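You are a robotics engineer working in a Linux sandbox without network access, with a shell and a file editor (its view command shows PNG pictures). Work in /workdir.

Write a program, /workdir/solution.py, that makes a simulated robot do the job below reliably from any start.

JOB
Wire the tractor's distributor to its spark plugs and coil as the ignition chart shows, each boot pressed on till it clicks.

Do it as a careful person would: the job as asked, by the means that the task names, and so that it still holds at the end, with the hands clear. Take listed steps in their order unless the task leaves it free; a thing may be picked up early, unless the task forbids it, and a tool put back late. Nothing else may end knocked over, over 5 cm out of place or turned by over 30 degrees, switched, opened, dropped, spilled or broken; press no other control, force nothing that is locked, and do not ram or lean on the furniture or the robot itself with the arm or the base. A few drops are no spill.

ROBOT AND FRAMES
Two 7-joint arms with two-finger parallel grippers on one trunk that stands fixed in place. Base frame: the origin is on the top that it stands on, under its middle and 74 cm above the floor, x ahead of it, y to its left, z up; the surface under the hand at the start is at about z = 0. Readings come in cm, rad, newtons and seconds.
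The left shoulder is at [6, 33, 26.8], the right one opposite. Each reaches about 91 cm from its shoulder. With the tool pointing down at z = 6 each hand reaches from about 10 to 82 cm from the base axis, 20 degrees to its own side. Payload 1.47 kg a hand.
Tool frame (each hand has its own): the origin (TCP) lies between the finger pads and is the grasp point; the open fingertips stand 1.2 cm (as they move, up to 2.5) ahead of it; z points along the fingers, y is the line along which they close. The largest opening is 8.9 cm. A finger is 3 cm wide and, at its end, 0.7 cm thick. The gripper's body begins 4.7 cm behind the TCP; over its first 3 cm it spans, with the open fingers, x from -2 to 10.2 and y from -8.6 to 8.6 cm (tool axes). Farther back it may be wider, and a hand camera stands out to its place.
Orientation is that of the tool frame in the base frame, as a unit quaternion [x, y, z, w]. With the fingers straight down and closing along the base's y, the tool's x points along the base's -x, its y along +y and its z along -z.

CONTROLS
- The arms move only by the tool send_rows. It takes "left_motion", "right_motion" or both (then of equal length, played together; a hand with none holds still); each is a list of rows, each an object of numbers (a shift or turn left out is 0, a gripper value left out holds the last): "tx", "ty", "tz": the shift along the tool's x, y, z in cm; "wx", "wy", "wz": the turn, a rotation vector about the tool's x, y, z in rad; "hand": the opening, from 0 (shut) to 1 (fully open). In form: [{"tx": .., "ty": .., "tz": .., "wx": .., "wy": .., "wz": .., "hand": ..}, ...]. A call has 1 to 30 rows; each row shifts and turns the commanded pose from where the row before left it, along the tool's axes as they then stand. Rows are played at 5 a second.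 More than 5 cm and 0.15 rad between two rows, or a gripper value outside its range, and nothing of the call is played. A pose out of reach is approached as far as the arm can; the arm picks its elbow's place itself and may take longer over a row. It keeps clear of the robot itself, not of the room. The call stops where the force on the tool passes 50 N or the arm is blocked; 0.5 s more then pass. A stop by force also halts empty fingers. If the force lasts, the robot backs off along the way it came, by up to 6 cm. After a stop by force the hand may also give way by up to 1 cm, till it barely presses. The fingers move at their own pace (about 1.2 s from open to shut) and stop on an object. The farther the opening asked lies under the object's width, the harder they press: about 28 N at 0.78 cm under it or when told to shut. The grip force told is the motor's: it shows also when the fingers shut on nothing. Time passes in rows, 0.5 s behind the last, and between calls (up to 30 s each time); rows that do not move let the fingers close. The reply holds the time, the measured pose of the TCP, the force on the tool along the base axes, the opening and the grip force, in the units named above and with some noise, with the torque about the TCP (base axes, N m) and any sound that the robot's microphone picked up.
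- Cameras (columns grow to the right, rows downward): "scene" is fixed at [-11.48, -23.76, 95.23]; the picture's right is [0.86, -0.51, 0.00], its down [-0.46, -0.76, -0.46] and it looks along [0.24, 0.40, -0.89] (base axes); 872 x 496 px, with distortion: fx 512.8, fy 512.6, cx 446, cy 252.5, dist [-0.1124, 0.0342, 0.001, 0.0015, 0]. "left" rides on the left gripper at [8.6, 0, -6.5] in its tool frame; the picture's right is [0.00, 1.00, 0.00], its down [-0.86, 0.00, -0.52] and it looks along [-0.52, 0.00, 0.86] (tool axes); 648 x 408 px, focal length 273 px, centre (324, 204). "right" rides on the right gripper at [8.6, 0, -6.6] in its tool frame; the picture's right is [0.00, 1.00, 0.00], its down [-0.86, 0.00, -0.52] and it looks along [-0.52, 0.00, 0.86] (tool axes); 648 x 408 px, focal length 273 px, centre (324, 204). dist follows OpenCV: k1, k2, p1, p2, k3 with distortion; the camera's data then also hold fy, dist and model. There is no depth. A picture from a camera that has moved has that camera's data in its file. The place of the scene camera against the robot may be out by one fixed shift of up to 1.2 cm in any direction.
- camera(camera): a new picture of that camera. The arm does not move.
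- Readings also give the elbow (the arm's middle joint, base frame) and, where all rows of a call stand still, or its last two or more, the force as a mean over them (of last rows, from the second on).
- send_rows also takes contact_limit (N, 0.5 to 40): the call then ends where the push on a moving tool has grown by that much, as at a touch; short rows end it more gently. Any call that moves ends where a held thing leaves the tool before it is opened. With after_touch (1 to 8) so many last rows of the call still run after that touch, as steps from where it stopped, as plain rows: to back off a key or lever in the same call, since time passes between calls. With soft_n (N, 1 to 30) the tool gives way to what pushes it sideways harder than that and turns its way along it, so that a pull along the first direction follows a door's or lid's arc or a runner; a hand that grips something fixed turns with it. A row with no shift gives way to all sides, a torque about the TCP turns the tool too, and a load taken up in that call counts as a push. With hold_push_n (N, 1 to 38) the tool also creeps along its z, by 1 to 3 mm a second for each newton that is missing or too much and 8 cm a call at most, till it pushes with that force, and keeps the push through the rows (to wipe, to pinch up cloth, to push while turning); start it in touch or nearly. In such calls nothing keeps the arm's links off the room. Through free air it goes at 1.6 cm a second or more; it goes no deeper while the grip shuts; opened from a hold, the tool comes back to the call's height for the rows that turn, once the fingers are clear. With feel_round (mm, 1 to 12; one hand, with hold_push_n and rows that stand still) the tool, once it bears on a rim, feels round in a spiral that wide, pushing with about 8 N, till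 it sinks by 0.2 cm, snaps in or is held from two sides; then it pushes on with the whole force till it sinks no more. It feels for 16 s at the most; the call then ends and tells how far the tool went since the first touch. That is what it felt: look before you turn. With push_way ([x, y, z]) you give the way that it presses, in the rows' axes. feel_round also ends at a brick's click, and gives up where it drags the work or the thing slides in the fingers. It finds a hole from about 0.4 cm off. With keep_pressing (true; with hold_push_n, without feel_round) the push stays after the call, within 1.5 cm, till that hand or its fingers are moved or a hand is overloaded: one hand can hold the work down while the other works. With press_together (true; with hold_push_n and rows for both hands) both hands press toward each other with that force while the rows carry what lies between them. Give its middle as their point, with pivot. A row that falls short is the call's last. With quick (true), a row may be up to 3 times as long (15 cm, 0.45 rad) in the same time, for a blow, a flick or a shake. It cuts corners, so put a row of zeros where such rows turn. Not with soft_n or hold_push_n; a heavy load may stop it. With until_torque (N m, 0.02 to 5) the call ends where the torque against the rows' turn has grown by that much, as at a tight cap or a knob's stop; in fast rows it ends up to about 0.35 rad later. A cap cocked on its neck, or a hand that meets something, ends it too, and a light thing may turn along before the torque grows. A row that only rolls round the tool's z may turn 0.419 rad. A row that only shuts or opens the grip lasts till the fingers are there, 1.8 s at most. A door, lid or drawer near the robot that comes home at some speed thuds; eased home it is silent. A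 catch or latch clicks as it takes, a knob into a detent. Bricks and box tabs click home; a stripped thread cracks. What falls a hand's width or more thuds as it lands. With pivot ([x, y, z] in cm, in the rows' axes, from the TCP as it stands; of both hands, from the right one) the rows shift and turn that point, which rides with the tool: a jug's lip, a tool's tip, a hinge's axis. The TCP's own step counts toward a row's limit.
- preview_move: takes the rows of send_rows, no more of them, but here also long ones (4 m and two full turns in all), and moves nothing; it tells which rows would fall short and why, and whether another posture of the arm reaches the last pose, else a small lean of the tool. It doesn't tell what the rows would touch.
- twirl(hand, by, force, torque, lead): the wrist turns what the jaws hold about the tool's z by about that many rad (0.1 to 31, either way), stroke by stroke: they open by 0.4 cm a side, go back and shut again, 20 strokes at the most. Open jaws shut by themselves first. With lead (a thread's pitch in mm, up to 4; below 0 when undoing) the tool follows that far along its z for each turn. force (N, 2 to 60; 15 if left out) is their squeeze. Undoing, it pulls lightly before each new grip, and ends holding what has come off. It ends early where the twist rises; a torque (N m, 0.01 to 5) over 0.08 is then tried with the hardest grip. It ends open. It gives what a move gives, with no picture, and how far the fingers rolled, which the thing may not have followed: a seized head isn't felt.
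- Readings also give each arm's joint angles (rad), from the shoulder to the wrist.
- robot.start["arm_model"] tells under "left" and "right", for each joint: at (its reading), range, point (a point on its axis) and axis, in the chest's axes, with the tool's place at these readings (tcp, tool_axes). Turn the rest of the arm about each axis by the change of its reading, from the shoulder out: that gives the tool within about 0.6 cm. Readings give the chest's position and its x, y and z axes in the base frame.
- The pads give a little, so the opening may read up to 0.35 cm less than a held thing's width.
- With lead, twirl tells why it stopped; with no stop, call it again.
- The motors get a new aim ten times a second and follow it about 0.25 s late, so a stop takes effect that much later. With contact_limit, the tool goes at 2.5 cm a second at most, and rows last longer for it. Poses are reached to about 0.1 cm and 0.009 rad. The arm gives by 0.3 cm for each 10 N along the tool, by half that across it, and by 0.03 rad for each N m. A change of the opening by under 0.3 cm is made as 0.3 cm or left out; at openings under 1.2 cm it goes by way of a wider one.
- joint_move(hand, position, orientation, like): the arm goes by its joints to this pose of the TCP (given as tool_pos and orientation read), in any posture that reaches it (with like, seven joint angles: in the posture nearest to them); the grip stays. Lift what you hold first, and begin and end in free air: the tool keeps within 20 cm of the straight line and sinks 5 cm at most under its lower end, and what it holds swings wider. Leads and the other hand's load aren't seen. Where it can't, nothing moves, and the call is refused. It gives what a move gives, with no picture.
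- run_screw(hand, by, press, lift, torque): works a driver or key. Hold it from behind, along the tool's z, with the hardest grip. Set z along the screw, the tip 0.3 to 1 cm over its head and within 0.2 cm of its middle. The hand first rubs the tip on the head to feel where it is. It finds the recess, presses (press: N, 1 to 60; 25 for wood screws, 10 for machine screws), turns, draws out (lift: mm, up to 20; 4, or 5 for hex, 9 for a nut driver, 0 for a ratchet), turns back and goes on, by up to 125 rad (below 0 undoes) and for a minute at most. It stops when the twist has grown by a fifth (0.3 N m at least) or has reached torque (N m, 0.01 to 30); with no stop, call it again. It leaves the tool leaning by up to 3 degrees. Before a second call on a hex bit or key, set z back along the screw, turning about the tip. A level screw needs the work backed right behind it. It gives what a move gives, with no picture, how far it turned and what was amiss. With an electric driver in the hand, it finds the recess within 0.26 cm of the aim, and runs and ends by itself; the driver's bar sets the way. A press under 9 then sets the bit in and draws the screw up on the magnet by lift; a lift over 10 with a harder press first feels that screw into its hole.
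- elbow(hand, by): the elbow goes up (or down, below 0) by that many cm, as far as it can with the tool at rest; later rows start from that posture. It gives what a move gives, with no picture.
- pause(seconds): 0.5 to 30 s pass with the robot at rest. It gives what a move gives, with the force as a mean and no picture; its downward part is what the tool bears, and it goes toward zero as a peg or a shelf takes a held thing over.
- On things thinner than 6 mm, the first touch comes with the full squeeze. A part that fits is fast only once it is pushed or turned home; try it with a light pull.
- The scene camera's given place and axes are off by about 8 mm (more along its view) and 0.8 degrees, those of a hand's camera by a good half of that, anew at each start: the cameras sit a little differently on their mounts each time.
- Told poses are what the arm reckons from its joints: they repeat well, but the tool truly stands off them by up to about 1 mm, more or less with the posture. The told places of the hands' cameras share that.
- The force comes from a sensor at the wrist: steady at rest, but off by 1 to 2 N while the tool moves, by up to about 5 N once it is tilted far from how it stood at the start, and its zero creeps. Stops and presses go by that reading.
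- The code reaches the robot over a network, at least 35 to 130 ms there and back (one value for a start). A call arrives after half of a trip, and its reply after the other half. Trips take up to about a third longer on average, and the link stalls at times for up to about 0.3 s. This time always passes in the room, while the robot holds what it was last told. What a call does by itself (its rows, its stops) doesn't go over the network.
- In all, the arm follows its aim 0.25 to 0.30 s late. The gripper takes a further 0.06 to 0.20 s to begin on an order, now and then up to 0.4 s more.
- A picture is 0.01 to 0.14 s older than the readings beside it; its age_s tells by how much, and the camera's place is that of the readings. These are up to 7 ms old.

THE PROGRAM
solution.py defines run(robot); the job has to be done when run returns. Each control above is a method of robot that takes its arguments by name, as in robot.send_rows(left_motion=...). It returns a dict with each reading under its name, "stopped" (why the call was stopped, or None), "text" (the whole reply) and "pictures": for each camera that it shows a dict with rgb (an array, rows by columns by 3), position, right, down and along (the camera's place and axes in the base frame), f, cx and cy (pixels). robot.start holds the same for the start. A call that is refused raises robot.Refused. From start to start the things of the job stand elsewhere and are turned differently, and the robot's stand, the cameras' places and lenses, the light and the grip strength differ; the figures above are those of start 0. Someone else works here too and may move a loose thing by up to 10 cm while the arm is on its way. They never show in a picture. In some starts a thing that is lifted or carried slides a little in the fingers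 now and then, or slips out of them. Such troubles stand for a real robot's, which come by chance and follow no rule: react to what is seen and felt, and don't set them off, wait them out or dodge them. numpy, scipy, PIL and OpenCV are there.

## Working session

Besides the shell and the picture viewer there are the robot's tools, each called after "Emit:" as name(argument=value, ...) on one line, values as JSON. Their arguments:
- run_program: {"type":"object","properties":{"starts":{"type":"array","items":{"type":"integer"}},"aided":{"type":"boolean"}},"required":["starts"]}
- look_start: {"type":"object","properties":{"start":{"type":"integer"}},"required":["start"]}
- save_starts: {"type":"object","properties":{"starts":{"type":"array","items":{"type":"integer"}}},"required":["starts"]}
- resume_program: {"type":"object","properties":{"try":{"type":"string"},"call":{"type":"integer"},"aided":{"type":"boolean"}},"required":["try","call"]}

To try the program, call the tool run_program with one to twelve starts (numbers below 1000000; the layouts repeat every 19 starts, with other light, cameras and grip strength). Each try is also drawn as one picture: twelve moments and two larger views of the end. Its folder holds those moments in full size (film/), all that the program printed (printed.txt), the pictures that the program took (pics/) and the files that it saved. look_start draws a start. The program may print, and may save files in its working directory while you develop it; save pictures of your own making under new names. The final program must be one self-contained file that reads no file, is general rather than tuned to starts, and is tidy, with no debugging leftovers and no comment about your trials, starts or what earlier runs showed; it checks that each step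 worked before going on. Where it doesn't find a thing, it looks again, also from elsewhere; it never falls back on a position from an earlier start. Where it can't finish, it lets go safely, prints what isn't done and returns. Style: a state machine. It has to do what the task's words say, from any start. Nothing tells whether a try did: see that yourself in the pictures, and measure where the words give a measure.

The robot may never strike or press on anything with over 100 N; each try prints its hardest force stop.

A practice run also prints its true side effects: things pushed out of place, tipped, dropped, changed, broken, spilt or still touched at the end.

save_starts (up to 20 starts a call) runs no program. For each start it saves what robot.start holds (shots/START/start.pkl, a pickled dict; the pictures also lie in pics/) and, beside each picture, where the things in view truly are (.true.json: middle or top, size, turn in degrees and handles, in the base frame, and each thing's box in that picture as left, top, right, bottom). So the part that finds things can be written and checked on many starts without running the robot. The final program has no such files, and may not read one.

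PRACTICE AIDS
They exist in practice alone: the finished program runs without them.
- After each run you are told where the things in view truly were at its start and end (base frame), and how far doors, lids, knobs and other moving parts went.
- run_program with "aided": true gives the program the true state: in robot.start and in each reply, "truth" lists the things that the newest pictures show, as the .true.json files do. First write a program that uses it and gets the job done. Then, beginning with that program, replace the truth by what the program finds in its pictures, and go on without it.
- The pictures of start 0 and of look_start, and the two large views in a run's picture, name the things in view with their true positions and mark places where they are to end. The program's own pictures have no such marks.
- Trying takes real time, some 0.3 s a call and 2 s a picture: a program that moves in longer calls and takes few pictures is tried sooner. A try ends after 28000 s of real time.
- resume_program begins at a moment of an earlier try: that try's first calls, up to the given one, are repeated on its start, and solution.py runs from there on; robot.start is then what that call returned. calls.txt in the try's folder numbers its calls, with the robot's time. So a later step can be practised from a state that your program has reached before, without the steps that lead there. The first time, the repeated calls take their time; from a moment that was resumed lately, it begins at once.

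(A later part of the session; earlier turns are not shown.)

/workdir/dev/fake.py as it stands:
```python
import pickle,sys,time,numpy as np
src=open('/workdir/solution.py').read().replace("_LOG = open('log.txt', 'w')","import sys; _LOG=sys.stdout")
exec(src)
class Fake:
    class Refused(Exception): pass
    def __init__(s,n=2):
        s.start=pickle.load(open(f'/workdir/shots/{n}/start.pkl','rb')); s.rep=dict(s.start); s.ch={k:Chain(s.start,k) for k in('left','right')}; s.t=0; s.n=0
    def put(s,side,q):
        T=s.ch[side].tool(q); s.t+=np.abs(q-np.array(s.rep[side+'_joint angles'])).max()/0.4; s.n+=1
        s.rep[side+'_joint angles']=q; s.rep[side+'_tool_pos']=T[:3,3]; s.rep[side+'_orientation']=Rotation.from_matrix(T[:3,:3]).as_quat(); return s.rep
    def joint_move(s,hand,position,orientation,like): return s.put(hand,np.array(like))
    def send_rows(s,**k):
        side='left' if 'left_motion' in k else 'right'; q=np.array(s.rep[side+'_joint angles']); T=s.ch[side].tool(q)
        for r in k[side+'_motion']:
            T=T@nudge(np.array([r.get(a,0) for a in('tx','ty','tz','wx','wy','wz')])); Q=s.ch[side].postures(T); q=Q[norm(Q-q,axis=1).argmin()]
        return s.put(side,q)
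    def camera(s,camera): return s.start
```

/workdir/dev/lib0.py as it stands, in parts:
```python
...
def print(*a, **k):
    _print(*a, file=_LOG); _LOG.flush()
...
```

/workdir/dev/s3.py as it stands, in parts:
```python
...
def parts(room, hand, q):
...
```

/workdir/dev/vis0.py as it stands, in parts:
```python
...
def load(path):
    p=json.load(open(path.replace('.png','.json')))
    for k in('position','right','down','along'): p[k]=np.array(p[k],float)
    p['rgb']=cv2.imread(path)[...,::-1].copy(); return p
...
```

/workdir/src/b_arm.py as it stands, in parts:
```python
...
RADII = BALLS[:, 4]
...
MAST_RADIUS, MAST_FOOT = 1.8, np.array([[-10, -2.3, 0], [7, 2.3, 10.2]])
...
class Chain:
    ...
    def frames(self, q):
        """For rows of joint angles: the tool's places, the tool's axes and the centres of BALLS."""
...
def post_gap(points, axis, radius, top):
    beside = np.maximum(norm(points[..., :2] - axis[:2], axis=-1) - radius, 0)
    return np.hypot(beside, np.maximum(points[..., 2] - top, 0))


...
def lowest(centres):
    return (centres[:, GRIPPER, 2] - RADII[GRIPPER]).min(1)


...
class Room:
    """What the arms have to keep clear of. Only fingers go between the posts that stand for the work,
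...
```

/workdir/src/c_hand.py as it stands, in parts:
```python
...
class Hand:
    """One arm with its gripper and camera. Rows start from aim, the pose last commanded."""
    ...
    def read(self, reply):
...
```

```bash
cd /workdir && cat runs/026_start9/log.txt | head -20; cat > /tmp/t12.py <<'E'
exec(open('/workdir/dev/fake.py').read())
f=Fake(2); room=Room(); room.hands=[Hand(f,s,room) for s in('left','right')]
H={h.side:h for h in room.hands}
rows=[]
for s in (2,4,9):
    rec=pickle.load(open(f'/workdir/runs/026_start{s}/rec.pkl','rb'))
    last=None
    for i,(side,q0,q,got,oq,msg) in enumerate(rec):
        h=H[side]; o=H['left' if side=='right' else 'right']; o.balls=o.chain.frames(oq)[2]
        L=np.linspace(q0,q,40); P=parts(room,h,L)
        same = last is not None and np.allclose(last[0],q) and np.allclose(last[1],q0,atol=1e-2)
        last=(q,q0)
        dev=None if got is None else np.abs(got-q).max()
        if got is not None and msg: print('STOP',s,i,side,q0,q,got,msg[:100],P.min(0),h.chain.frames(got)[0], lowest(h.chain.frames(L)[2]).min())
        if same:
            if got is not None: rows[-1][0]=2
            continue
        rows.append([0 if got is None else (1 if dev<0.15 else 3),P[0],P.min(0),P[-1],np.abs(q-q0).max(),dev,side,q0,q,msg])
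print({k:sum(r[0]==k for r in rows) for k in range(4)})
print(set(r[-1] for r in rows if r[0]==0))
for k in (0,2,3):
    print('---',k)
    for r in rows:
        if r[0]==k: print(r[6][0],'start',r[1].min().round(1),r[1].argmin(),'way',r[2].min().round(1),r[2].argmin(),'end',r[3].min().round(1),r[3].argmin(),'len %.2f'%r[4],r[5] and round(r[5],2),r[8])
ok=np.array([r[2] for r in rows if r[0]==1]); print(np.sort(ok,0)[:40:3].T)
E
python3 /tmp/t12.py
```

```text
right trouble the right hand did not get where it was sent
right trouble a move of the right arm was refused
right trouble a move of the right arm was refused
right trouble the right hand did not get where it was sent
right trouble the right hand did not get where it was sent
right trouble the right hand did not get where it was sent
right trouble the right arm was stopped on its way
stuck the right arm was stopped on its way
left trouble a move of the left arm was refused
left trouble a move of the left arm was refused
left trouble a move of the left arm was refused
left trouble the left hand did not get where it was sent
left trouble a move of the left arm was refused
left trouble the left hand did not get where it was sent
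STOP 9 180 right [-0.45  0.23 -0.65  2.8  -0.68 -0.29 -0.27] [ 0.02  0.66 -1.18  2.79  0.01 -0.89 -0.89] [-0.37  0.26 -0.72  2.82 -0.63 -0.36 -0.34] stopped (right hand): the force on the tool passed its limit at 63 N (the readings are from after th [36.14 48.63 14.15 12.37 61.18] [[ 28.63 -63.72   1.49]] -1.0525194874780375
STOP 9 181 right [-0.37  0.26 -0.72  2.82 -0.63 -0.36 -0.34] [-0.5 -0.3  0.   2.   0.   1.4  0. ] [-0.49  0.16 -0.49  2.74 -0.47  0.03 -0.31] stopped (right hand): the force on the tool passed its limit at 63 N (the readings are from after th [23.76 47.97 13.74 11.92 54.1 ] [[ 28.36 -63.59   1.35]] -0.8513344137149705
{0: 54, 1: 765, 2: 0, 3: 41}
{'it found no way there; nothing moved'}
--- 0
r start 14.8 3 way 1.9 0 end 2.0 0 len 1.67 None [-2.72  0.98 -2.42  2.59 -2.88 -1.17  0.93]
r start 3.3 4 way 3.0 4 end 12.5 0 len 1.93 None [-2.95 -1.35 -0.58  1.51  2.24 -1.33  0.85]
r start 5.1 4 way 5.0 4 end 21.8 2 len 0.81 None [-2.92 -1.64 -0.74  0.93  2.81 -1.51  2.85]
r start 2.4 0 way 2.0 3 end 2.0 3 len 2.32 None [-0.81  0.55  2.4   2.53  2.58 -1.2  -0.81]
r start 10.4 3 way 10.1 3 end 11.6 3 len 1.49 None [-2.37  1.23 -2.57  2.46 -0.87  2.61  1.88]
r start 10.4 3 way 10.4 3 end 16.9 3 len 0.93 None [-0.78  0.94 -1.75  2.21 -0.78  2.31  2.12]
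r start 23.4 3 way 23.2 3 end 23.2 3 len 0.68 None [ 0.09  0.51 -0.71  2.11 -1.35  2.38 -0.98]
r start 8.8 3 way 3.2 3 end 3.2 3 len 0.51 None [-2.6   0.29 -2.77  2.39  0.29  2.81 -0.7 ]
r start 13.3 4 way 2.5 4 end 2.5 4 len 0.46 None [ 0.7   0.79  1.05  1.17 -0.4   1.6   1.28]
r start 24.9 0 way 1.6 4 end 1.6 4 len 1.29 None [ 1.69  0.35 -0.35  1.64  0.13  1.02 -0.01]
r start 2.1 3 way 1.4 0 end 2.3 4 len 2.00 None [ 0.98  0.73  0.92  1.2   2.35 -1.21  0.76]
l start 8.5 0 way 1.8 3 end 1.8 3 len 0.58 None [-1.39 -0.86  0.17  2.75 -2.59 -1.05 -1.2 ]
l start 2.6 3 way 0.2 0 end 0.2 0 len 0.84 None [ 0.33  0.63  1.75  2.65  1.45 -1.34 -1.72]
l start 4.7 3 way 1.6 3 end 1.6 3 len 0.43 None [ 1.32 -0.7   0.23  2.71 -2.99 -1.09 -2.85]
l start 2.8 3 way 1.8 3 end 1.8 3 len 1.41 None [ 2.9  -0.6   0.15  2.63 -3.   -1.35 -2.98]
l start 20.0 3 way 1.6 3 end 1.6 3 len 1.45 None [-1.71 -1.06  0.01  2.71  0.1   1.92  0.22]
l start 3.7 0 way 1.8 3 end 1.8 3 len 1.32 None [-1.12 -0.76  0.05  2.82 -2.99 -0.96  2.43]
l start 5.3 3 way 2.2 3 end 2.2 3 len 0.53 None [-0.31  0.93  2.34  2.64  2.31 -1.43  2.14]
l start 3.2 3 way 1.9 3 end 1.9 3 len 0.45 None [-2.83 -0.68 -0.08  2.77 -2.9  -1.05  1.49]
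l start 1.7 0 way 1.7 0 end 1.8 3 len 1.01 None [-2.32  0.5   2.96  2.62 -2.97 -1.26  0.72]
r start 13.6 0 way 9.6 0 end 9.6 0 len 0.97 None [-2.09 -1.53  0.07  0.62  0.4   2.02  1.52]
r start 10.2 4 way 2.8 4 end 3.2 4 len 0.69 None [-2.84 -0.81 -1.55  1.58 -1.44  1.23  2.11]
r start 4.0 4 way 0.5 4 end 1.9 4 len 0.89 None [-2.76 -0.88 -1.71  1.69 -0.83  1.38  1.67]
r start 3.8 4 way 3.8 4 end 14.9 4 len 0.57 None [-2.68 -1.51 -0.67  1.25 -1.87  1.75  1.96]
r start 4.9 0 way 2.0 4 end 3.1 4 len 0.61 None [ 0.55  0.16  0.78  1.53  0.15  1.4  -0.3 ]
r start 1.5 0 way 0.6 0 end 2.6 0 len 2.17 None [-1.39 -0.49  2.57  1.4   0.39  1.55  0.48]
r start 10.5 0 way 1.8 3 end 1.8 3 len 0.90 None [-1.31  0.63  2.68  2.56  2.87 -1.19 -2.21]
l start 4.1 3 way 1.7 3 end 1.7 3 len 1.25 None [-1.38  0.94  2.24  2.51  2.49 -1.33 -0.67]
l start 7.8 3 way 1.6 3 end 1.6 3 len 1.55 None [ 2.66  0.54 -2.89  2.61 -2.8  -1.31  0.6 ]
l start 4.1 3 way 1.7 3 end 1.7 3 len 0.71 None [ 2.99  0.75 -2.89  2.71 -2.74 -1.11 -1.3 ]
l start 3.0 3 way 1.9 3 end 2.0 3 len 0.71 None [-1.36 -0.64  0.72  2.53 -2.83 -1.1  -2.02]
l start 3.9 3 way 1.8 3 end 1.8 3 len 1.67 None [-2.13  0.72 -2.98  2.61  2.94 -1.29 -1.4 ]
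l start 4.4 0 way 1.3 0 end 1.6 3 len 0.74 None [-1.06  0.62  2.44  2.5   2.81 -1.15  1.84]
l start 10.8 0 way 2.3 3 end 2.3 3 len 0.67 None [ 2.69  0.88 -2.5   2.67 -2.65 -1.27 -2.54]
l start 12.1 3 way 2.8 3 end 2.8 3 len 1.46 None [-2.53  0.55  2.64  2.47  2.95 -1.21 -2.02]
r start 2.4 0 way 1.6 4 end 1.6 4 len 0.84 None [-2.17 -1.42 -1.2   1.41 -1.15 -0.88  0.43]
r start 20.6 0 way 1.3 0 end 1.3 0 len 0.77 None [-1.2  -1.4  -0.19  2.04 -1.14  1.52 -1.72]
r start 9.8 0 way 5.5 0 end 23.5 2 len 1.70 None [-2.76 -1.32 -1.38  0.56  0.97  2.47 -1.9 ]
r start 7.4 0 way -4.0 0 end -4.0 0 len 1.79 None [ 0.27 -0.1   1.44  2.18  1.66  0.23 -2.04]
r start 4.6 0 way 1.7 3 end 1.7 3 len 0.43 None [ 0.35  0.96  2.07  2.62  2.4  -1.45 -2.59]
r start 6.5 4 way 4.0 4 end 4.1 4 len 0.71 None [ 0.87  0.8   0.81  1.05 -0.48  1.81 -2.94]
r start 13.9 4 way 2.1 4 end 2.1 4 len 0.95 None [ 0.28  0.73  1.5   1.71  1.96 -0.37 -1.97]
r start 8.1 0 way 0.4 0 end 2.4 3 len 0.73 None [-1.89 -1.45  0.17  2.8  -0.7   2.22  0.04]
r start 3.5 0 way 3.1 4 end 3.1 4 len 0.73 None [-1.03 -0.36  1.9   1.98 -1.34 -1.02 -1.39]
l start 2.1 3 way 2.1 3 end 2.2 3 len 1.61 None [-0.73 -0.67  0.89  2.57 -2.58 -1.11  1.32]
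l start 10.3 3 way 1.9 3 end 2.0 3 len 0.72 None [-2.08  0.58  2.59  2.65  2.88 -1.    2.  ]
l start 6.6 3 way 2.1 3 end 2.1 3 len 0.74 None [ 2.87  0.84  2.05  2.37  2.82 -1.25 -1.42]
l start 4.1 3 way 3.3 0 end 3.3 0 len 2.14 None [-0.03  0.06  2.13  2.78  0.22 -1.05  0.92]
l start 4.1 3 way 3.3 3 end 3.3 3 len 0.84 None [ 1.   -1.04  1.73  2.68  1.83 -1.49  0.12]
l start 2.9 3 way 2.2 3 end 2.2 3 len 1.63 None [-1.88  0.64  2.97  2.69  2.97 -1.14  2.45]
l start 4.0 3 way 1.8 3 end 1.8 3 len 0.48 None [-1.98 -0.85  0.27  2.64 -2.95 -1.3  -2.73]
l start 16.3 3 way 7.7 0 end 8.0 0 len 0.84 None [ 1.91 -0.91  0.35  2.45  1.33 -1.13 -0.41]
l start 12.9 3 way 1.7 3 end 1.7 3 len 1.13 None [ 1.3   0.71 -2.67  2.66 -2.95 -1.29  2.42]
l start 2.2 3 way 1.3 0 end 2.0 0 len 0.62 None [ 0.68  0.92  2.09  2.44  2.06 -1.2  -0.89]
--- 2
--- 3
r start 13.2 0 way 13.0 0 end 16.6 3 len 0.76 1.73 [ 0.82  1.36 -2.17  2.4   1.39  0.04  2.84]
r start 17.8 3 way 11.0 3 end 11.0 3 len 1.20 0.54 [-1.43  1.19 -2.51  2.27 -0.44  2.23  1.85]
r start 23.8 0 way 23.8 0 end 24.7 0 len 1.09 0.2 [ 0.59  0.03 -0.17  1.82  0.07  1.21 -0.  ]
r start 24.9 0 way 24.9 0 end 27.2 3 len 0.57 0.28 [-0.18  0.01  0.04  1.78  0.13  1.69  0.27]
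l start 15.9 3 way 15.9 3 end 19.2 3 len 1.26 0.52 [-0.28  0.55 -0.96  2.48 -0.57 -1.41 -0.59]
l start 17.7 3 way 17.7 3 end 22.8 3 len 1.10 0.29 [-2.45 -0.99  1.02  2.18 -0.9   0.88  0.4 ]
l start 9.4 3 way 9.4 3 end 14.3 3 len 2.55 3.13 [ 0.54  0.2  -1.47  2.64  0.44 -1.3  -2.37]
l start 5.6 0 way 0.1 0 end 1.3 0 len 1.19 3.14 [ 0.48 -0.37  0.97  2.58  0.4  -1.37 -0.7 ]
r start 2.7 0 way 0.2 0 end 0.2 0 len 0.97 0.65 [-1.45 -1.33  0.77  1.23  0.48  2.16  1.62]
r start 1.1 0 way 1.1 0 end 6.4 0 len 0.81 0.62 [-1.82 -1.25  0.61  0.71  0.04  2.19  1.65]
r start 15.0 4 way 5.9 4 end 12.5 4 len 1.31 2.65 [-2.3  -1.7   0.03  1.04 -0.91  2.07  0.68]
l start 3.1 3 way 3.1 3 end 9.3 3 len 1.21 0.77 [-0.55  1.61 -2.42  2.92 -0.84  0.61  1.35]
l start 11.6 3 way 11.6 3 end 14.8 3 len 1.34 0.91 [-0.29  1.68 -2.5   2.73 -0.98  0.03  0.93]
l start 6.1 3 way 2.0 3 end 2.0 3 len 1.32 0.15 [-2.04  0.93  2.84  2.64  2.83 -1.19 -2.85]
l start 3.3 0 way 3.3 0 end 14.2 0 len 2.32 3.12 [ 2.19  0.21 -1.28  2.59  0.06 -1.45  0.04]
r start 20.5 0 way 20.4 0 end 20.4 0 len 0.25 0.25 [ 0.99  0.03 -0.16  1.73  0.    1.38 -2.31]
r start 9.2 3 way 8.5 0 end 10.3 0 len 1.25 2.85 [-2.18 -0.99 -0.17  2.45  1.01  0.92 -1.51]
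r start 13.9 0 way 1.8 0 end 2.5 0 len 0.77 3.56 [-2.56 -1.49 -1.28  1.83  1.36  1.91 -2.1 ]
r start 1.2 4 way 1.2 4 end 5.5 0 len 1.22 1.61 [-1.92 -1.75  0.24  1.55 -1.59 -0.68  0.41]
r start 7.6 0 way 1.4 0 end 2.6 0 len 1.97 1.01 [-1.74 -1.44  0.5   1.99 -1.76 -0.48  1.32]
r start 22.7 0 way 18.9 0 end 18.9 0 len 1.25 0.21 [ 0.62  0.    0.29  1.71  1.64 -0.1  -1.47]
r start 10.0 0 way 1.2 0 end 4.7 0 len 0.95 2.91 [-1.97 -1.3  -0.21  2.41  0.81  1.01 -2.21]
r start 11.5 0 way 5.5 0 end 5.5 0 len 0.82 1.45 [-2.47 -1.28 -0.43  2.13 -1.12  0.23 -1.  ]
r start 7.4 0 way -1.6 0 end -1.6 0 len 1.53 3.33 [-2.93 -1.33 -0.5   1.99 -1.14  0.59 -1.08]
r start 17.2 0 way 4.8 0 end 4.8 0 len 0.84 1.6 [-1.2  -1.04 -0.01  1.86 -0.7   0.11 -1.05]
r start 23.7 0 way 23.7 0 end 25.1 0 len 1.59 0.38 [ 1.07  0.04 -0.84  1.49  0.25  1.68  0.65]
r start 13.0 4 way 3.2 0 end 7.4 0 len 1.96 3.51 [-0.23  0.99  2.84  1.78  2.48 -1.5  -2.62]
r start 1.2 0 way 1.2 0 end 9.6 0 len 1.41 0.41 [-0.53  0.82  2.03  2.05  0.89  0.86 -2.4 ]
r start 9.6 0 way 9.6 0 end 22.0 3 len 0.74 0.88 [-0.69  1.15  1.84  1.84  0.89  1.51 -2.43]
r start -2.3 0 way -4.1 0 end 6.1 3 len 0.72 0.48 [-0.02  1.32  2.43  2.73  0.71  1.77 -1.84]
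r start 3.4 3 way 0.9 0 end 22.0 2 len 0.89 3.88 [-0.04  1.74  2.85  1.63  2.85 -1.41 -2.86]
r start 12.4 4 way 12.4 4 end 15.8 3 len 1.09 0.2 [-1.38  0.05  2.3   2.23  0.79 -1.05 -1.12]
r start 9.7 0 way 6.6 0 end 9.4 0 len 0.70 0.47 [-2.48 -1.61  0.2   1.97  1.77 -1.17 -0.08]
r start 11.9 3 way 8.2 3 end 8.2 3 len 1.16 3.15 [ 0.49  0.34 -1.26  2.77  1.13 -1.19 -1.63]
r start 12.7 3 way 12.4 3 end 12.7 3 len 0.69 0.65 [ 0.02  0.66 -1.18  2.79  0.01 -0.89 -0.89]
r start 11.9 3 way 11.9 3 end 23.8 0 len 1.76 1.37 [-0.5 -0.3  0.   2.   0.   1.4  0. ]
l start 13.9 0 way 4.1 3 end 4.1 3 len 1.62 0.23 [-2.79 -0.96  0.89  2.61 -2.15 -1.52  0.95]
l start 2.6 3 way 2.6 3 end 14.9 3 len 2.56 3.18 [-2.53 -0.1   1.48  2.43 -0.36 -1.23  2.05]
l start 23.5 3 way 9.3 0 end 9.3 0 len 1.89 0.16 [ 2.2  -0.02 -1.45  2.25 -1.92 -0.98  0.28]
l start 23.7 3 way 23.7 3 end 24.8 3 len 1.37 0.26 [-0.85  0.01 -0.07  2.24 -0.77  0.24  0.65]
l start 21.0 3 way 8.3 0 end 8.3 0 len 0.80 0.17 [-1.42 -0.81  0.94  2.23 -1.1  -0.25  1.78]
[[-4.34 -1.73 -0.43  0.34  0.43  0.53  0.54  0.59  0.64  0.68  0.71  0.76  0.8   0.84]
 [ 0.18  5.05  6.39  6.66  7.74  8.15  8.24  8.39  8.84  9.1   9.14  9.39  9.75 10.08]
 [ 5.11  5.85  6.22  6.4   6.47  6.73  6.84  7.05  7.1   7.2   7.3   7.41  7.64  7.8 ]
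 [ 0.86  1.36  1.55  1.58  1.62  1.67  1.77  1.83  1.83  1.85  1.89  1.97  2.01  2.04]
 [ 2.11  2.3   2.46  2.51  2.66  2.85  3.03  3.11  3.28  3.63  3.82  3.99  4.01  4.11]]
```

```bash
cd /workdir && cat > /tmp/t13.py <<'E'
exec(open('/workdir/dev/fake.py').read())
f=Fake(2); room=Room(); room.hands=[Hand(f,s,room) for s in('left','right')]
H={h.side:h for h in room.hands}
ok=[];bad=[]
for s in (2,4,9):
    rec=pickle.load(open(f'/workdir/runs/026_start{s}/rec.pkl','rb'))
    seen=set()
    for i,(side,q0,q,got,oq,msg) in enumerate(rec):
        key=(side,tuple(q.round(3)))
        if got is not None: ok.append((side,got,oq))
        if (got is None or np.abs(got-q).max()>0.1) and key not in seen: bad.append((side,q,oq,got is None,q0))
        seen.add(key)
def feats(side,q,oq):
    h=H[side]; o=H['left' if side=='right' else 'right']; ob=o.chain.frames(oq)[2][0]; c=h.chain.frames(q)[2][0]
    own=norm(c[:,None]-c[None],axis=2)-RADII[:,None]-RADII
    mast=post_gap(c,np.zeros(2),MAST_RADIUS,np.inf)-RADII
    oth=(norm(c[:,None]-ob[None],axis=2)-RADII[:,None]-RADII)
    return c,own,mast,oth
F=[feats(*x) for x in ok]
ownmin=np.min([x[1] for x in F],0); mastmin=np.sort([x[2] for x in F],0)[:4]
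print('own: min accepted gap, rows 9.., cols 0..4'); print(ownmin[9:,:5])
print('mast min accepted by ball'); print(mastmin.T[5:].T)
Q=np.array([x[1] for x in ok]); print('q6 accepted',np.sort(Q[:,5])[:8],np.sort(Q[:,5])[-12:])
print('oth',np.sort([x[3].min() for x in F])[:12])
for side,q,oq,ref,q0 in bad:
    c,own,mast,oth=feats(side,q,oq); o=own[9:,:5]; i,j=np.unravel_index(o.argmin(),o.shape); m=mast[5:].argmin()+5
    print(side[0],'REF' if ref else 'dev','own %.1f (%d,%d)'%(o.min(),i+9,j),'mast %.1f b%d z%.0f'%(mast[m],m,c[m,2]),'oth %.1f'%oth.min(),'q2 %.2f q6 %.2f'%(q[1],q[5]), 'low %.0f'%lowest(c[None])[0])
E
python3 /tmp/t13.py
```

```text
own: min accepted gap, rows 9.., cols 0..4
[[11.85  4.77  2.92  2.1   8.98]
 [11.67  5.28  3.56  6.83 15.46]
 [11.92 10.57  6.83  8.77 18.11]
 [12.58  7.58  2.3   3.03 11.85]
 [ 9.94  5.11  2.45  3.43 13.14]
 [ 6.8   3.68  2.31  2.85 10.85]
 [ 5.43  1.61  1.78  3.65 10.13]
 [ 3.85  2.01  1.83  3.86 10.52]
 [ 2.75  2.54  2.05  3.44  9.43]
 [ 5.12  2.57  1.15  2.93 11.88]
 [ 2.42  1.52  1.24  2.75  9.79]
 [ 6.67  3.14  2.88  5.25 12.09]
 [ 4.04  3.83  2.13  5.74  8.02]]
mast min accepted by ball
[[ 2.73  0.34  0.41  0.87  1.34  0.8   0.65  2.49 -1.52  0.79  0.18 -2.3  -1.59 -0.19  0.66  0.99 -1.06]
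 [ 2.79  2.41  0.43  0.98  1.5   0.97  1.    2.6   1.64  1.09  1.56 -1.63  1.81  1.38  1.54  2.04  0.98]
 [ 3.35  2.87  0.67  0.98  2.18  1.45  1.01  2.95  2.13  2.43  1.88  2.04  3.1   1.54  2.36  3.7   1.48]
 [ 3.43  3.32  0.68  1.16  2.47  2.03  1.09  3.07  3.39  2.74  1.95  2.11  3.41  1.92  2.63  4.35  1.67]]
q6 accepted [-1.66 -1.64 -1.63 -1.6  -1.59 -1.58 -1.57 -1.57] [2.46 2.46 2.47 2.48 2.48 2.54 2.56 2.58 2.6  2.62 2.66 2.74]
oth [2.44 2.64 2.99 3.17 3.27 3.35 3.52 3.79 3.84 3.99 3.99 3.99]
r dev own 27.9 (9,4) mast 23.1 b7 z60 oth 33.5 q2 0.00 q6 0.04 low 47
r REF own 2.9 (17,1) mast 2.0 b10 z46 oth 31.3 q2 0.98 q6 -1.17 low 21
r dev own 16.6 (9,4) mast 22.0 b6 z41 oth 38.3 q2 1.36 q6 0.04 low 46
r REF own 26.8 (19,4) mast 12.5 b19 z50 oth 19.7 q2 -1.35 q6 -1.33 low 48
r REF own 29.7 (18,4) mast 29.0 b21 z47 oth 28.4 q2 -1.64 q6 -1.51 low 35
r REF own 2.0 (16,2) mast 3.7 b10 z43 oth 28.5 q2 0.55 q6 -1.20 low 18
r dev own 25.5 (17,3) mast 24.0 b5 z56 oth 41.9 q2 -0.02 q6 1.85 low 26
r dev own 11.0 (21,1) mast 20.4 b17 z49 oth 50.1 q2 1.19 q6 2.23 low 42
r REF own 11.6 (16,4) mast 11.6 b12 z56 oth 42.2 q2 1.23 q6 2.61 low 46
r REF own 16.9 (16,1) mast 37.3 b21 z47 oth 49.0 q2 0.94 q6 2.31 low 36
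r REF own 23.2 (17,4) mast 35.2 b5 z50 oth 46.4 q2 0.51 q6 2.38 low 21
r REF own 3.2 (21,4) mast 13.1 b19 z36 oth 32.1 q2 0.29 q6 2.81 low 33
r REF own 32.8 (9,4) mast 17.9 b5 z46 oth 2.5 q2 0.79 q6 1.60 low 24
r dev own 27.0 (9,4) mast 24.7 b5 z56 oth 47.9 q2 0.03 q6 1.21 low 28
r REF own 28.5 (9,4) mast 4.1 b8 z53 oth 1.6 q2 0.35 q6 1.02 low 21
r dev own 27.2 (9,4) mast 28.0 b5 z56 oth 46.6 q2 0.01 q6 1.69 low 28
r REF own 30.2 (9,4) mast 9.5 b9 z49 oth 2.3 q2 0.73 q6 -1.21 low 22
l REF own 1.8 (19,2) mast 7.9 b5 z50 oth 32.7 q2 -0.86 q6 -1.05 low 20
l REF own 3.7 (9,3) mast 0.2 b15 z26 oth 9.5 q2 0.63 q6 -1.34 low 17
l dev own 2.4 (17,2) mast 28.1 b5 z56 oth 48.3 q2 0.07 q6 -1.41 low 21
l dev own 4.7 (17,2) mast 30.8 b5 z56 oth 47.5 q2 0.28 q6 -1.33 low 22
l dev own 3.6 (17,2) mast 28.1 b5 z55 oth 47.2 q2 0.50 q6 -1.25 low 22
l REF own 1.6 (18,2) mast 6.6 b10 z44 oth 30.6 q2 -0.70 q6 -1.09 low 17
l REF own 1.8 (16,1) mast 26.7 b14 z34 oth 47.2 q2 -0.60 q6 -1.35 low 21
l REF own 1.6 (21,1) mast 3.2 b6 z46 oth 27.2 q2 -1.06 q6 1.92 low 23
l REF own 1.8 (15,2) mast 10.9 b5 z52 oth 37.4 q2 -0.76 q6 -0.96 low 15
l dev own 17.0 (11,3) mast 5.2 b5 z47 oth 30.4 q2 -0.88 q6 -0.45 low 36
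l REF own 2.2 (19,2) mast 4.4 b11 z45 oth 27.9 q2 0.93 q6 -1.43 low 19
l dev own 4.4 (17,2) mast 22.1 b9 z45 oth 36.5 q2 0.48 q6 -1.07 low 19
l dev own 19.2 (12,4) mast 40.6 b6 z53 oth 41.2 q2 0.55 q6 -1.41 low 21
l REF own 1.9 (17,2) mast 22.0 b6 z53 oth 42.5 q2 -0.68 q6 -1.05 low 16
l dev own 22.8 (11,3) mast 24.1 b6 z49 oth 40.9 q2 -0.99 q6 0.88 low 47
l dev own 14.3 (9,1) mast 30.0 b5 z55 oth 41.4 q2 0.20 q6 -1.30 low 32
l dev own 11.3 (9,3) mast 1.3 b11 z37 oth 15.4 q2 -0.37 q6 -1.37 low 39
l dev own 13.8 (12,3) mast 1.7 b21 z36 oth 18.8 q2 0.15 q6 -1.39 low 32
l REF own 1.8 (17,1) mast 18.5 b19 z31 oth 35.1 q2 0.50 q6 -1.26 low 20
r dev own 28.7 (9,4) mast 19.8 b7 z61 oth 23.2 q2 0.09 q6 1.39 low 30
r dev own 28.1 (21,3) mast 0.2 b6 z41 oth 17.9 q2 -1.33 q6 2.16 low 47
r dev own 32.4 (16,4) mast 6.4 b6 z43 oth 17.5 q2 -1.25 q6 2.19 low 60
r REF own 32.6 (9,4) mast 9.6 b6 z34 oth 14.1 q2 -1.53 q6 2.02 low 50
r REF own 32.0 (9,4) mast 16.1 b11 z52 oth 3.2 q2 -0.81 q6 1.23 low 34
r REF own 30.4 (9,4) mast 16.0 b11 z43 oth 1.9 q2 -0.88 q6 1.38 low 16
r REF own 33.7 (9,4) mast 24.5 b6 z29 oth 14.9 q2 -1.51 q6 1.75 low 41
r dev own 34.1 (9,4) mast 15.9 b6 z28 oth 12.5 q2 -1.70 q6 2.07 low 50
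r dev own 16.4 (11,2) mast 7.9 b12 z50 oth 25.9 q2 -0.92 q6 -0.06 low 42
r REF own 29.3 (9,4) mast 12.3 b8 z62 oth 3.1 q2 0.16 q6 1.40 low 35
r REF own 29.7 (9,4) mast 2.6 b7 z56 oth 3.1 q2 -0.49 q6 1.55 low 22
r dev own 29.2 (9,4) mast 26.2 b5 z56 oth 50.1 q2 -0.04 q6 1.57 low 38
r REF own 1.8 (16,2) mast 7.9 b10 z47 oth 34.0 q2 0.63 q6 -1.19 low 20
r dev own 30.9 (9,4) mast 3.1 b7 z54 oth 6.0 q2 -0.57 q6 1.52 low 20
r dev own 27.6 (9,4) mast 2.3 b7 z53 oth 5.6 q2 -0.49 q6 1.12 low 17
l dev own 21.0 (16,2) mast 31.0 b5 z56 oth 47.4 q2 -0.01 q6 1.57 low 21
l REF own 1.7 (16,2) mast 25.1 b10 z47 oth 40.8 q2 0.94 q6 -1.33 low 19
l dev own 9.3 (11,1) mast 28.7 b16 z47 oth 42.1 q2 1.61 q6 0.61 low 38
l dev own 14.8 (11,1) mast 42.7 b11 z46 oth 41.3 q2 1.68 q6 0.03 low 42
l REF own 1.6 (17,1) mast 19.2 b5 z54 oth 40.8 q2 0.54 q6 -1.31 low 21
l dev own 1.8 (15,1) mast 13.8 b6 z54 oth 38.7 q2 0.68 q6 -1.07 low 16
l dev own 4.2 (19,1) mast 15.3 b5 z53 oth 42.4 q2 0.66 q6 -1.27 low 27
l REF own 1.7 (19,1) mast 22.0 b7 z55 oth 41.8 q2 0.75 q6 -1.11 low 19
l REF own 2.0 (16,2) mast 12.1 b5 z52 oth 37.0 q2 -0.64 q6 -1.10 low 18
l dev own 2.0 (18,2) mast 20.0 b10 z50 oth 40.9 q2 0.93 q6 -1.19 low 23
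l REF own 1.8 (16,1) mast 8.1 b10 z47 oth 30.9 q2 0.72 q6 -1.29 low 23
l dev own 2.4 (18,1) mast 23.5 b9 z48 oth 41.0 q2 -0.87 q6 -0.93 low 17
l dev own 17.3 (9,1) mast 14.2 b7 z51 oth 22.1 q2 0.21 q6 -1.45 low 31
l dev own 17.8 (9,4) mast -1.5 b13 z47 oth 5.5 q2 -0.52 q6 -0.18 low 36
l REF own 1.6 (17,2) mast 7.9 b10 z47 oth 28.2 q2 0.62 q6 -1.15 low 19
l REF own 2.3 (16,1) mast 13.3 b7 z53 oth 37.2 q2 0.88 q6 -1.27 low 18
l dev own 20.7 (9,3) mast 29.6 b5 z56 oth 47.9 q2 -0.10 q6 1.15 low 17
l dev own 12.7 (9,3) mast 31.1 b5 z56 oth 47.4 q2 0.15 q6 0.04 low 24
l REF own 2.8 (16,2) mast 33.3 b9 z51 oth 47.5 q2 0.55 q6 -1.21 low 21
r dev own 28.0 (9,4) mast 20.4 b7 z62 oth 25.2 q2 0.03 q6 1.38 low 30
r dev own 16.5 (9,4) mast 10.3 b6 z46 oth 33.0 q2 -0.99 q6 0.92 low 51
r dev own 27.1 (9,4) mast 20.7 b6 z52 oth 44.2 q2 -0.71 q6 -0.46 low 63
r dev own 16.5 (21,3) mast 11.8 b10 z61 oth 39.5 q2 -1.49 q6 2.16 low 48
r dev own 23.9 (9,4) mast 2.5 b21 z63 oth 7.0 q2 -1.49 q6 1.91 low 40
r REF own 32.6 (12,4) mast 8.7 b8 z40 oth 1.6 q2 -1.42 q6 -0.88 low 44
r dev own 31.6 (12,4) mast 5.5 b6 z28 oth 21.0 q2 -1.75 q6 -0.68 low 47
r dev own 26.3 (12,3) mast 2.6 b6 z38 oth 27.0 q2 -1.44 q6 -0.48 low 53
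r dev own 25.2 (9,4) mast 18.9 b8 z61 oth 30.8 q2 0.00 q6 -0.10 low 51
r dev own 17.5 (9,4) mast 4.7 b6 z38 oth 27.3 q2 -1.30 q6 1.01 low 56
r dev own 26.7 (9,4) mast 5.5 b10 z68 oth 34.2 q2 -1.28 q6 0.23 low 67
r dev own 28.2 (9,4) mast -1.6 b16 z81 oth 35.9 q2 -1.33 q6 0.59 low 68
r dev own 28.7 (9,4) mast 4.8 b5 z46 oth 34.9 q2 -1.04 q6 0.11 low 75
r REF own 27.7 (9,4) mast 1.3 b5 z37 oth 30.8 q2 -1.40 q6 1.52 low 60
r REF own 30.0 (17,4) mast 28.3 b5 z36 oth 33.6 q2 -1.32 q6 2.47 low 47
r dev own 29.4 (9,4) mast 25.1 b5 z56 oth 50.9 q2 0.04 q6 1.68 low 39
r dev own 21.1 (18,3) mast 7.4 b19 z65 oth 34.8 q2 0.99 q6 -1.50 low 51
r REF own 14.1 (9,3) mast -4.0 b10 z38 oth 1.1 q2 -0.10 q6 0.23 low 27
r dev own 18.2 (9,3) mast 9.6 b19 z60 oth 11.8 q2 0.82 q6 0.86 low 47
r dev own 22.0 (9,3) mast 24.5 b21 z58 oth 32.2 q2 1.15 q6 1.51 low 44
r dev own 6.1 (9,3) mast 9.3 b10 z40 oth 38.3 q2 1.32 q6 1.77 low 38
r dev own 5.9 (9,3) mast 5.4 b6 z38 oth 27.4 q2 1.28 q6 -0.06 low 37
r REF own 1.7 (15,2) mast 5.3 b19 z22 oth 33.9 q2 0.96 q6 -1.45 low 15
r dev own 19.3 (18,3) mast 2.0 b8 z53 oth 7.9 q2 -0.42 q6 -1.31 low 21
r dev own 21.8 (9,3) mast 3.0 b11 z44 oth 10.7 q2 -0.02 q6 1.36 low 16
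r dev own 28.3 (9,4) mast 1.9 b8 z56 oth 4.5 q2 -0.26 q6 1.40 low 23
r dev own 21.3 (9,3) mast 5.1 b11 z45 oth 3.5 q2 -0.04 q6 0.70 low 21
r REF own 33.1 (19,4) mast 14.7 b5 z45 oth 4.1 q2 0.80 q6 1.81 low 20
r dev own 18.8 (9,4) mast 6.8 b16 z45 oth 20.8 q2 -0.84 q6 -0.31 low 40
r dev own 23.8 (18,3) mast 24.1 b21 z56 oth 44.2 q2 1.74 q6 -1.41 low 47
r REF own 23.6 (9,3) mast 10.1 b10 z46 oth 2.1 q2 0.73 q6 -0.37 low 29
r REF own 2.4 (17,1) mast 4.4 b6 z36 oth 26.8 q2 -1.45 q6 2.22 low 31
r REF own 24.0 (12,3) mast 9.0 b7 z55 oth 3.1 q2 -0.36 q6 -1.02 low 30
r dev own 22.0 (9,3) mast 15.0 b7 z56 oth 12.3 q2 -0.16 q6 -1.04 low 44
r dev own 15.8 (9,3) mast 19.7 b8 z52 oth 30.8 q2 0.05 q6 -1.05 low 44
r dev own 4.1 (19,2) mast 14.3 b10 z46 oth 33.5 q2 0.47 q6 -1.07 low 19
r dev own 10.5 (16,2) mast 29.0 b5 z56 oth 53.4 q2 -0.06 q6 -1.23 low 22
r dev own 16.8 (19,3) mast 25.9 b6 z57 oth 51.3 q2 -0.32 q6 -1.31 low 36
r dev own 22.3 (9,4) mast 9.4 b21 z70 oth 33.7 q2 -1.61 q6 -1.17 low 54
r dev own 8.2 (9,1) mast 29.8 b5 z54 oth 47.1 q2 0.34 q6 -1.19 low 26
r dev own 12.7 (9,1) mast 38.4 b6 z52 oth 46.4 q2 0.66 q6 -0.89 low 11
l REF own 2.2 (15,2) mast 12.0 b5 z51 oth 33.7 q2 -0.67 q6 -1.11 low 15
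l dev own 4.1 (15,3) mast 29.3 b6 z50 oth 45.2 q2 -0.96 q6 -1.52 low 20
l dev own 14.9 (12,3) mast 30.6 b5 z56 oth 47.5 q2 -0.10 q6 -1.23 low 38
l dev own 11.4 (9,3) mast 29.1 b5 z56 oth 48.5 q2 -0.00 q6 -0.20 low 10
l REF own 2.0 (15,2) mast 22.7 b19 z25 oth 38.5 q2 0.58 q6 -1.00 low 15
l dev own 3.4 (18,2) mast 37.0 b5 z50 oth 47.3 q2 0.83 q6 -1.06 low 19
l dev own 2.7 (18,2) mast 14.5 b10 z47 oth 32.9 q2 0.71 q6 -1.23 low 20
l dev own 2.8 (21,2) mast 5.0 b19 z30 oth 28.7 q2 0.52 q6 -1.34 low 22
l REF own 2.1 (16,2) mast 28.0 b5 z49 oth 47.2 q2 0.84 q6 -1.25 low 20
l REF own 5.5 (9,3) mast 3.3 b13 z34 oth 13.1 q2 0.06 q6 -1.05 low 26
l REF own 3.3 (9,3) mast 13.3 b21 z47 oth 38.4 q2 -1.04 q6 -1.49 low 24
l dev own 5.1 (9,3) mast 2.8 b18 z51 oth 25.6 q2 -1.25 q6 -0.48 low 43
l dev own 9.6 (9,3) mast 10.0 b5 z51 oth 35.9 q2 -0.63 q6 -0.24 low 30
l REF own 2.2 (17,1) mast 11.1 b10 z44 oth 30.8 q2 0.64 q6 -1.14 low 18
l REF own 1.8 (16,1) mast 10.7 b6 z51 oth 34.2 q2 -0.85 q6 -1.30 low 22
l dev own 21.0 (9,3) mast 28.8 b6 z57 oth 47.4 q2 -0.12 q6 1.03 low 17
l dev own 16.5 (11,1) mast 30.8 b5 z56 oth 42.0 q2 -0.02 q6 -1.09 low 30
l REF own 14.4 (9,3) mast 8.0 b21 z68 oth 34.3 q2 -0.91 q6 -1.13 low 53
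l dev own 3.2 (19,2) mast 12.6 b6 z53 oth 39.7 q2 0.58 q6 -1.04 low 23
l dev own 14.2 (12,3) mast 29.6 b5 z56 oth 47.6 q2 -0.13 q6 -1.24 low 31
l dev own 3.2 (15,2) mast 27.1 b6 z56 oth 48.1 q2 0.07 q6 -1.45 low 20
l dev own 21.8 (12,4) mast 9.3 b19 z39 oth 11.3 q2 -0.02 q6 -0.98 low 27
l REF own 1.7 (18,1) mast 13.6 b6 z54 oth 38.0 q2 0.71 q6 -1.29 low 19
l dev own 24.8 (9,4) mast 31.5 b5 z56 oth 43.7 q2 0.01 q6 0.24 low 23
l dev own 20.9 (9,3) mast 29.3 b5 z56 oth 47.8 q2 -0.12 q6 1.15 low 18
l dev own 22.1 (11,3) mast 8.3 b5 z49 oth 31.3 q2 -0.81 q6 -0.25 low 44
l dev own 3.2 (16,2) mast 17.2 b6 z50 oth 36.0 q2 -0.95 q6 -1.43 low 20
l REF own 10.8 (9,3) mast 2.0 b19 z28 oth 21.2 q2 0.92 q6 -1.20 low 18
l dev own 2.1 (19,2) mast 14.2 b10 z43 oth 24.4 q2 0.25 q6 -1.06 low 16
```

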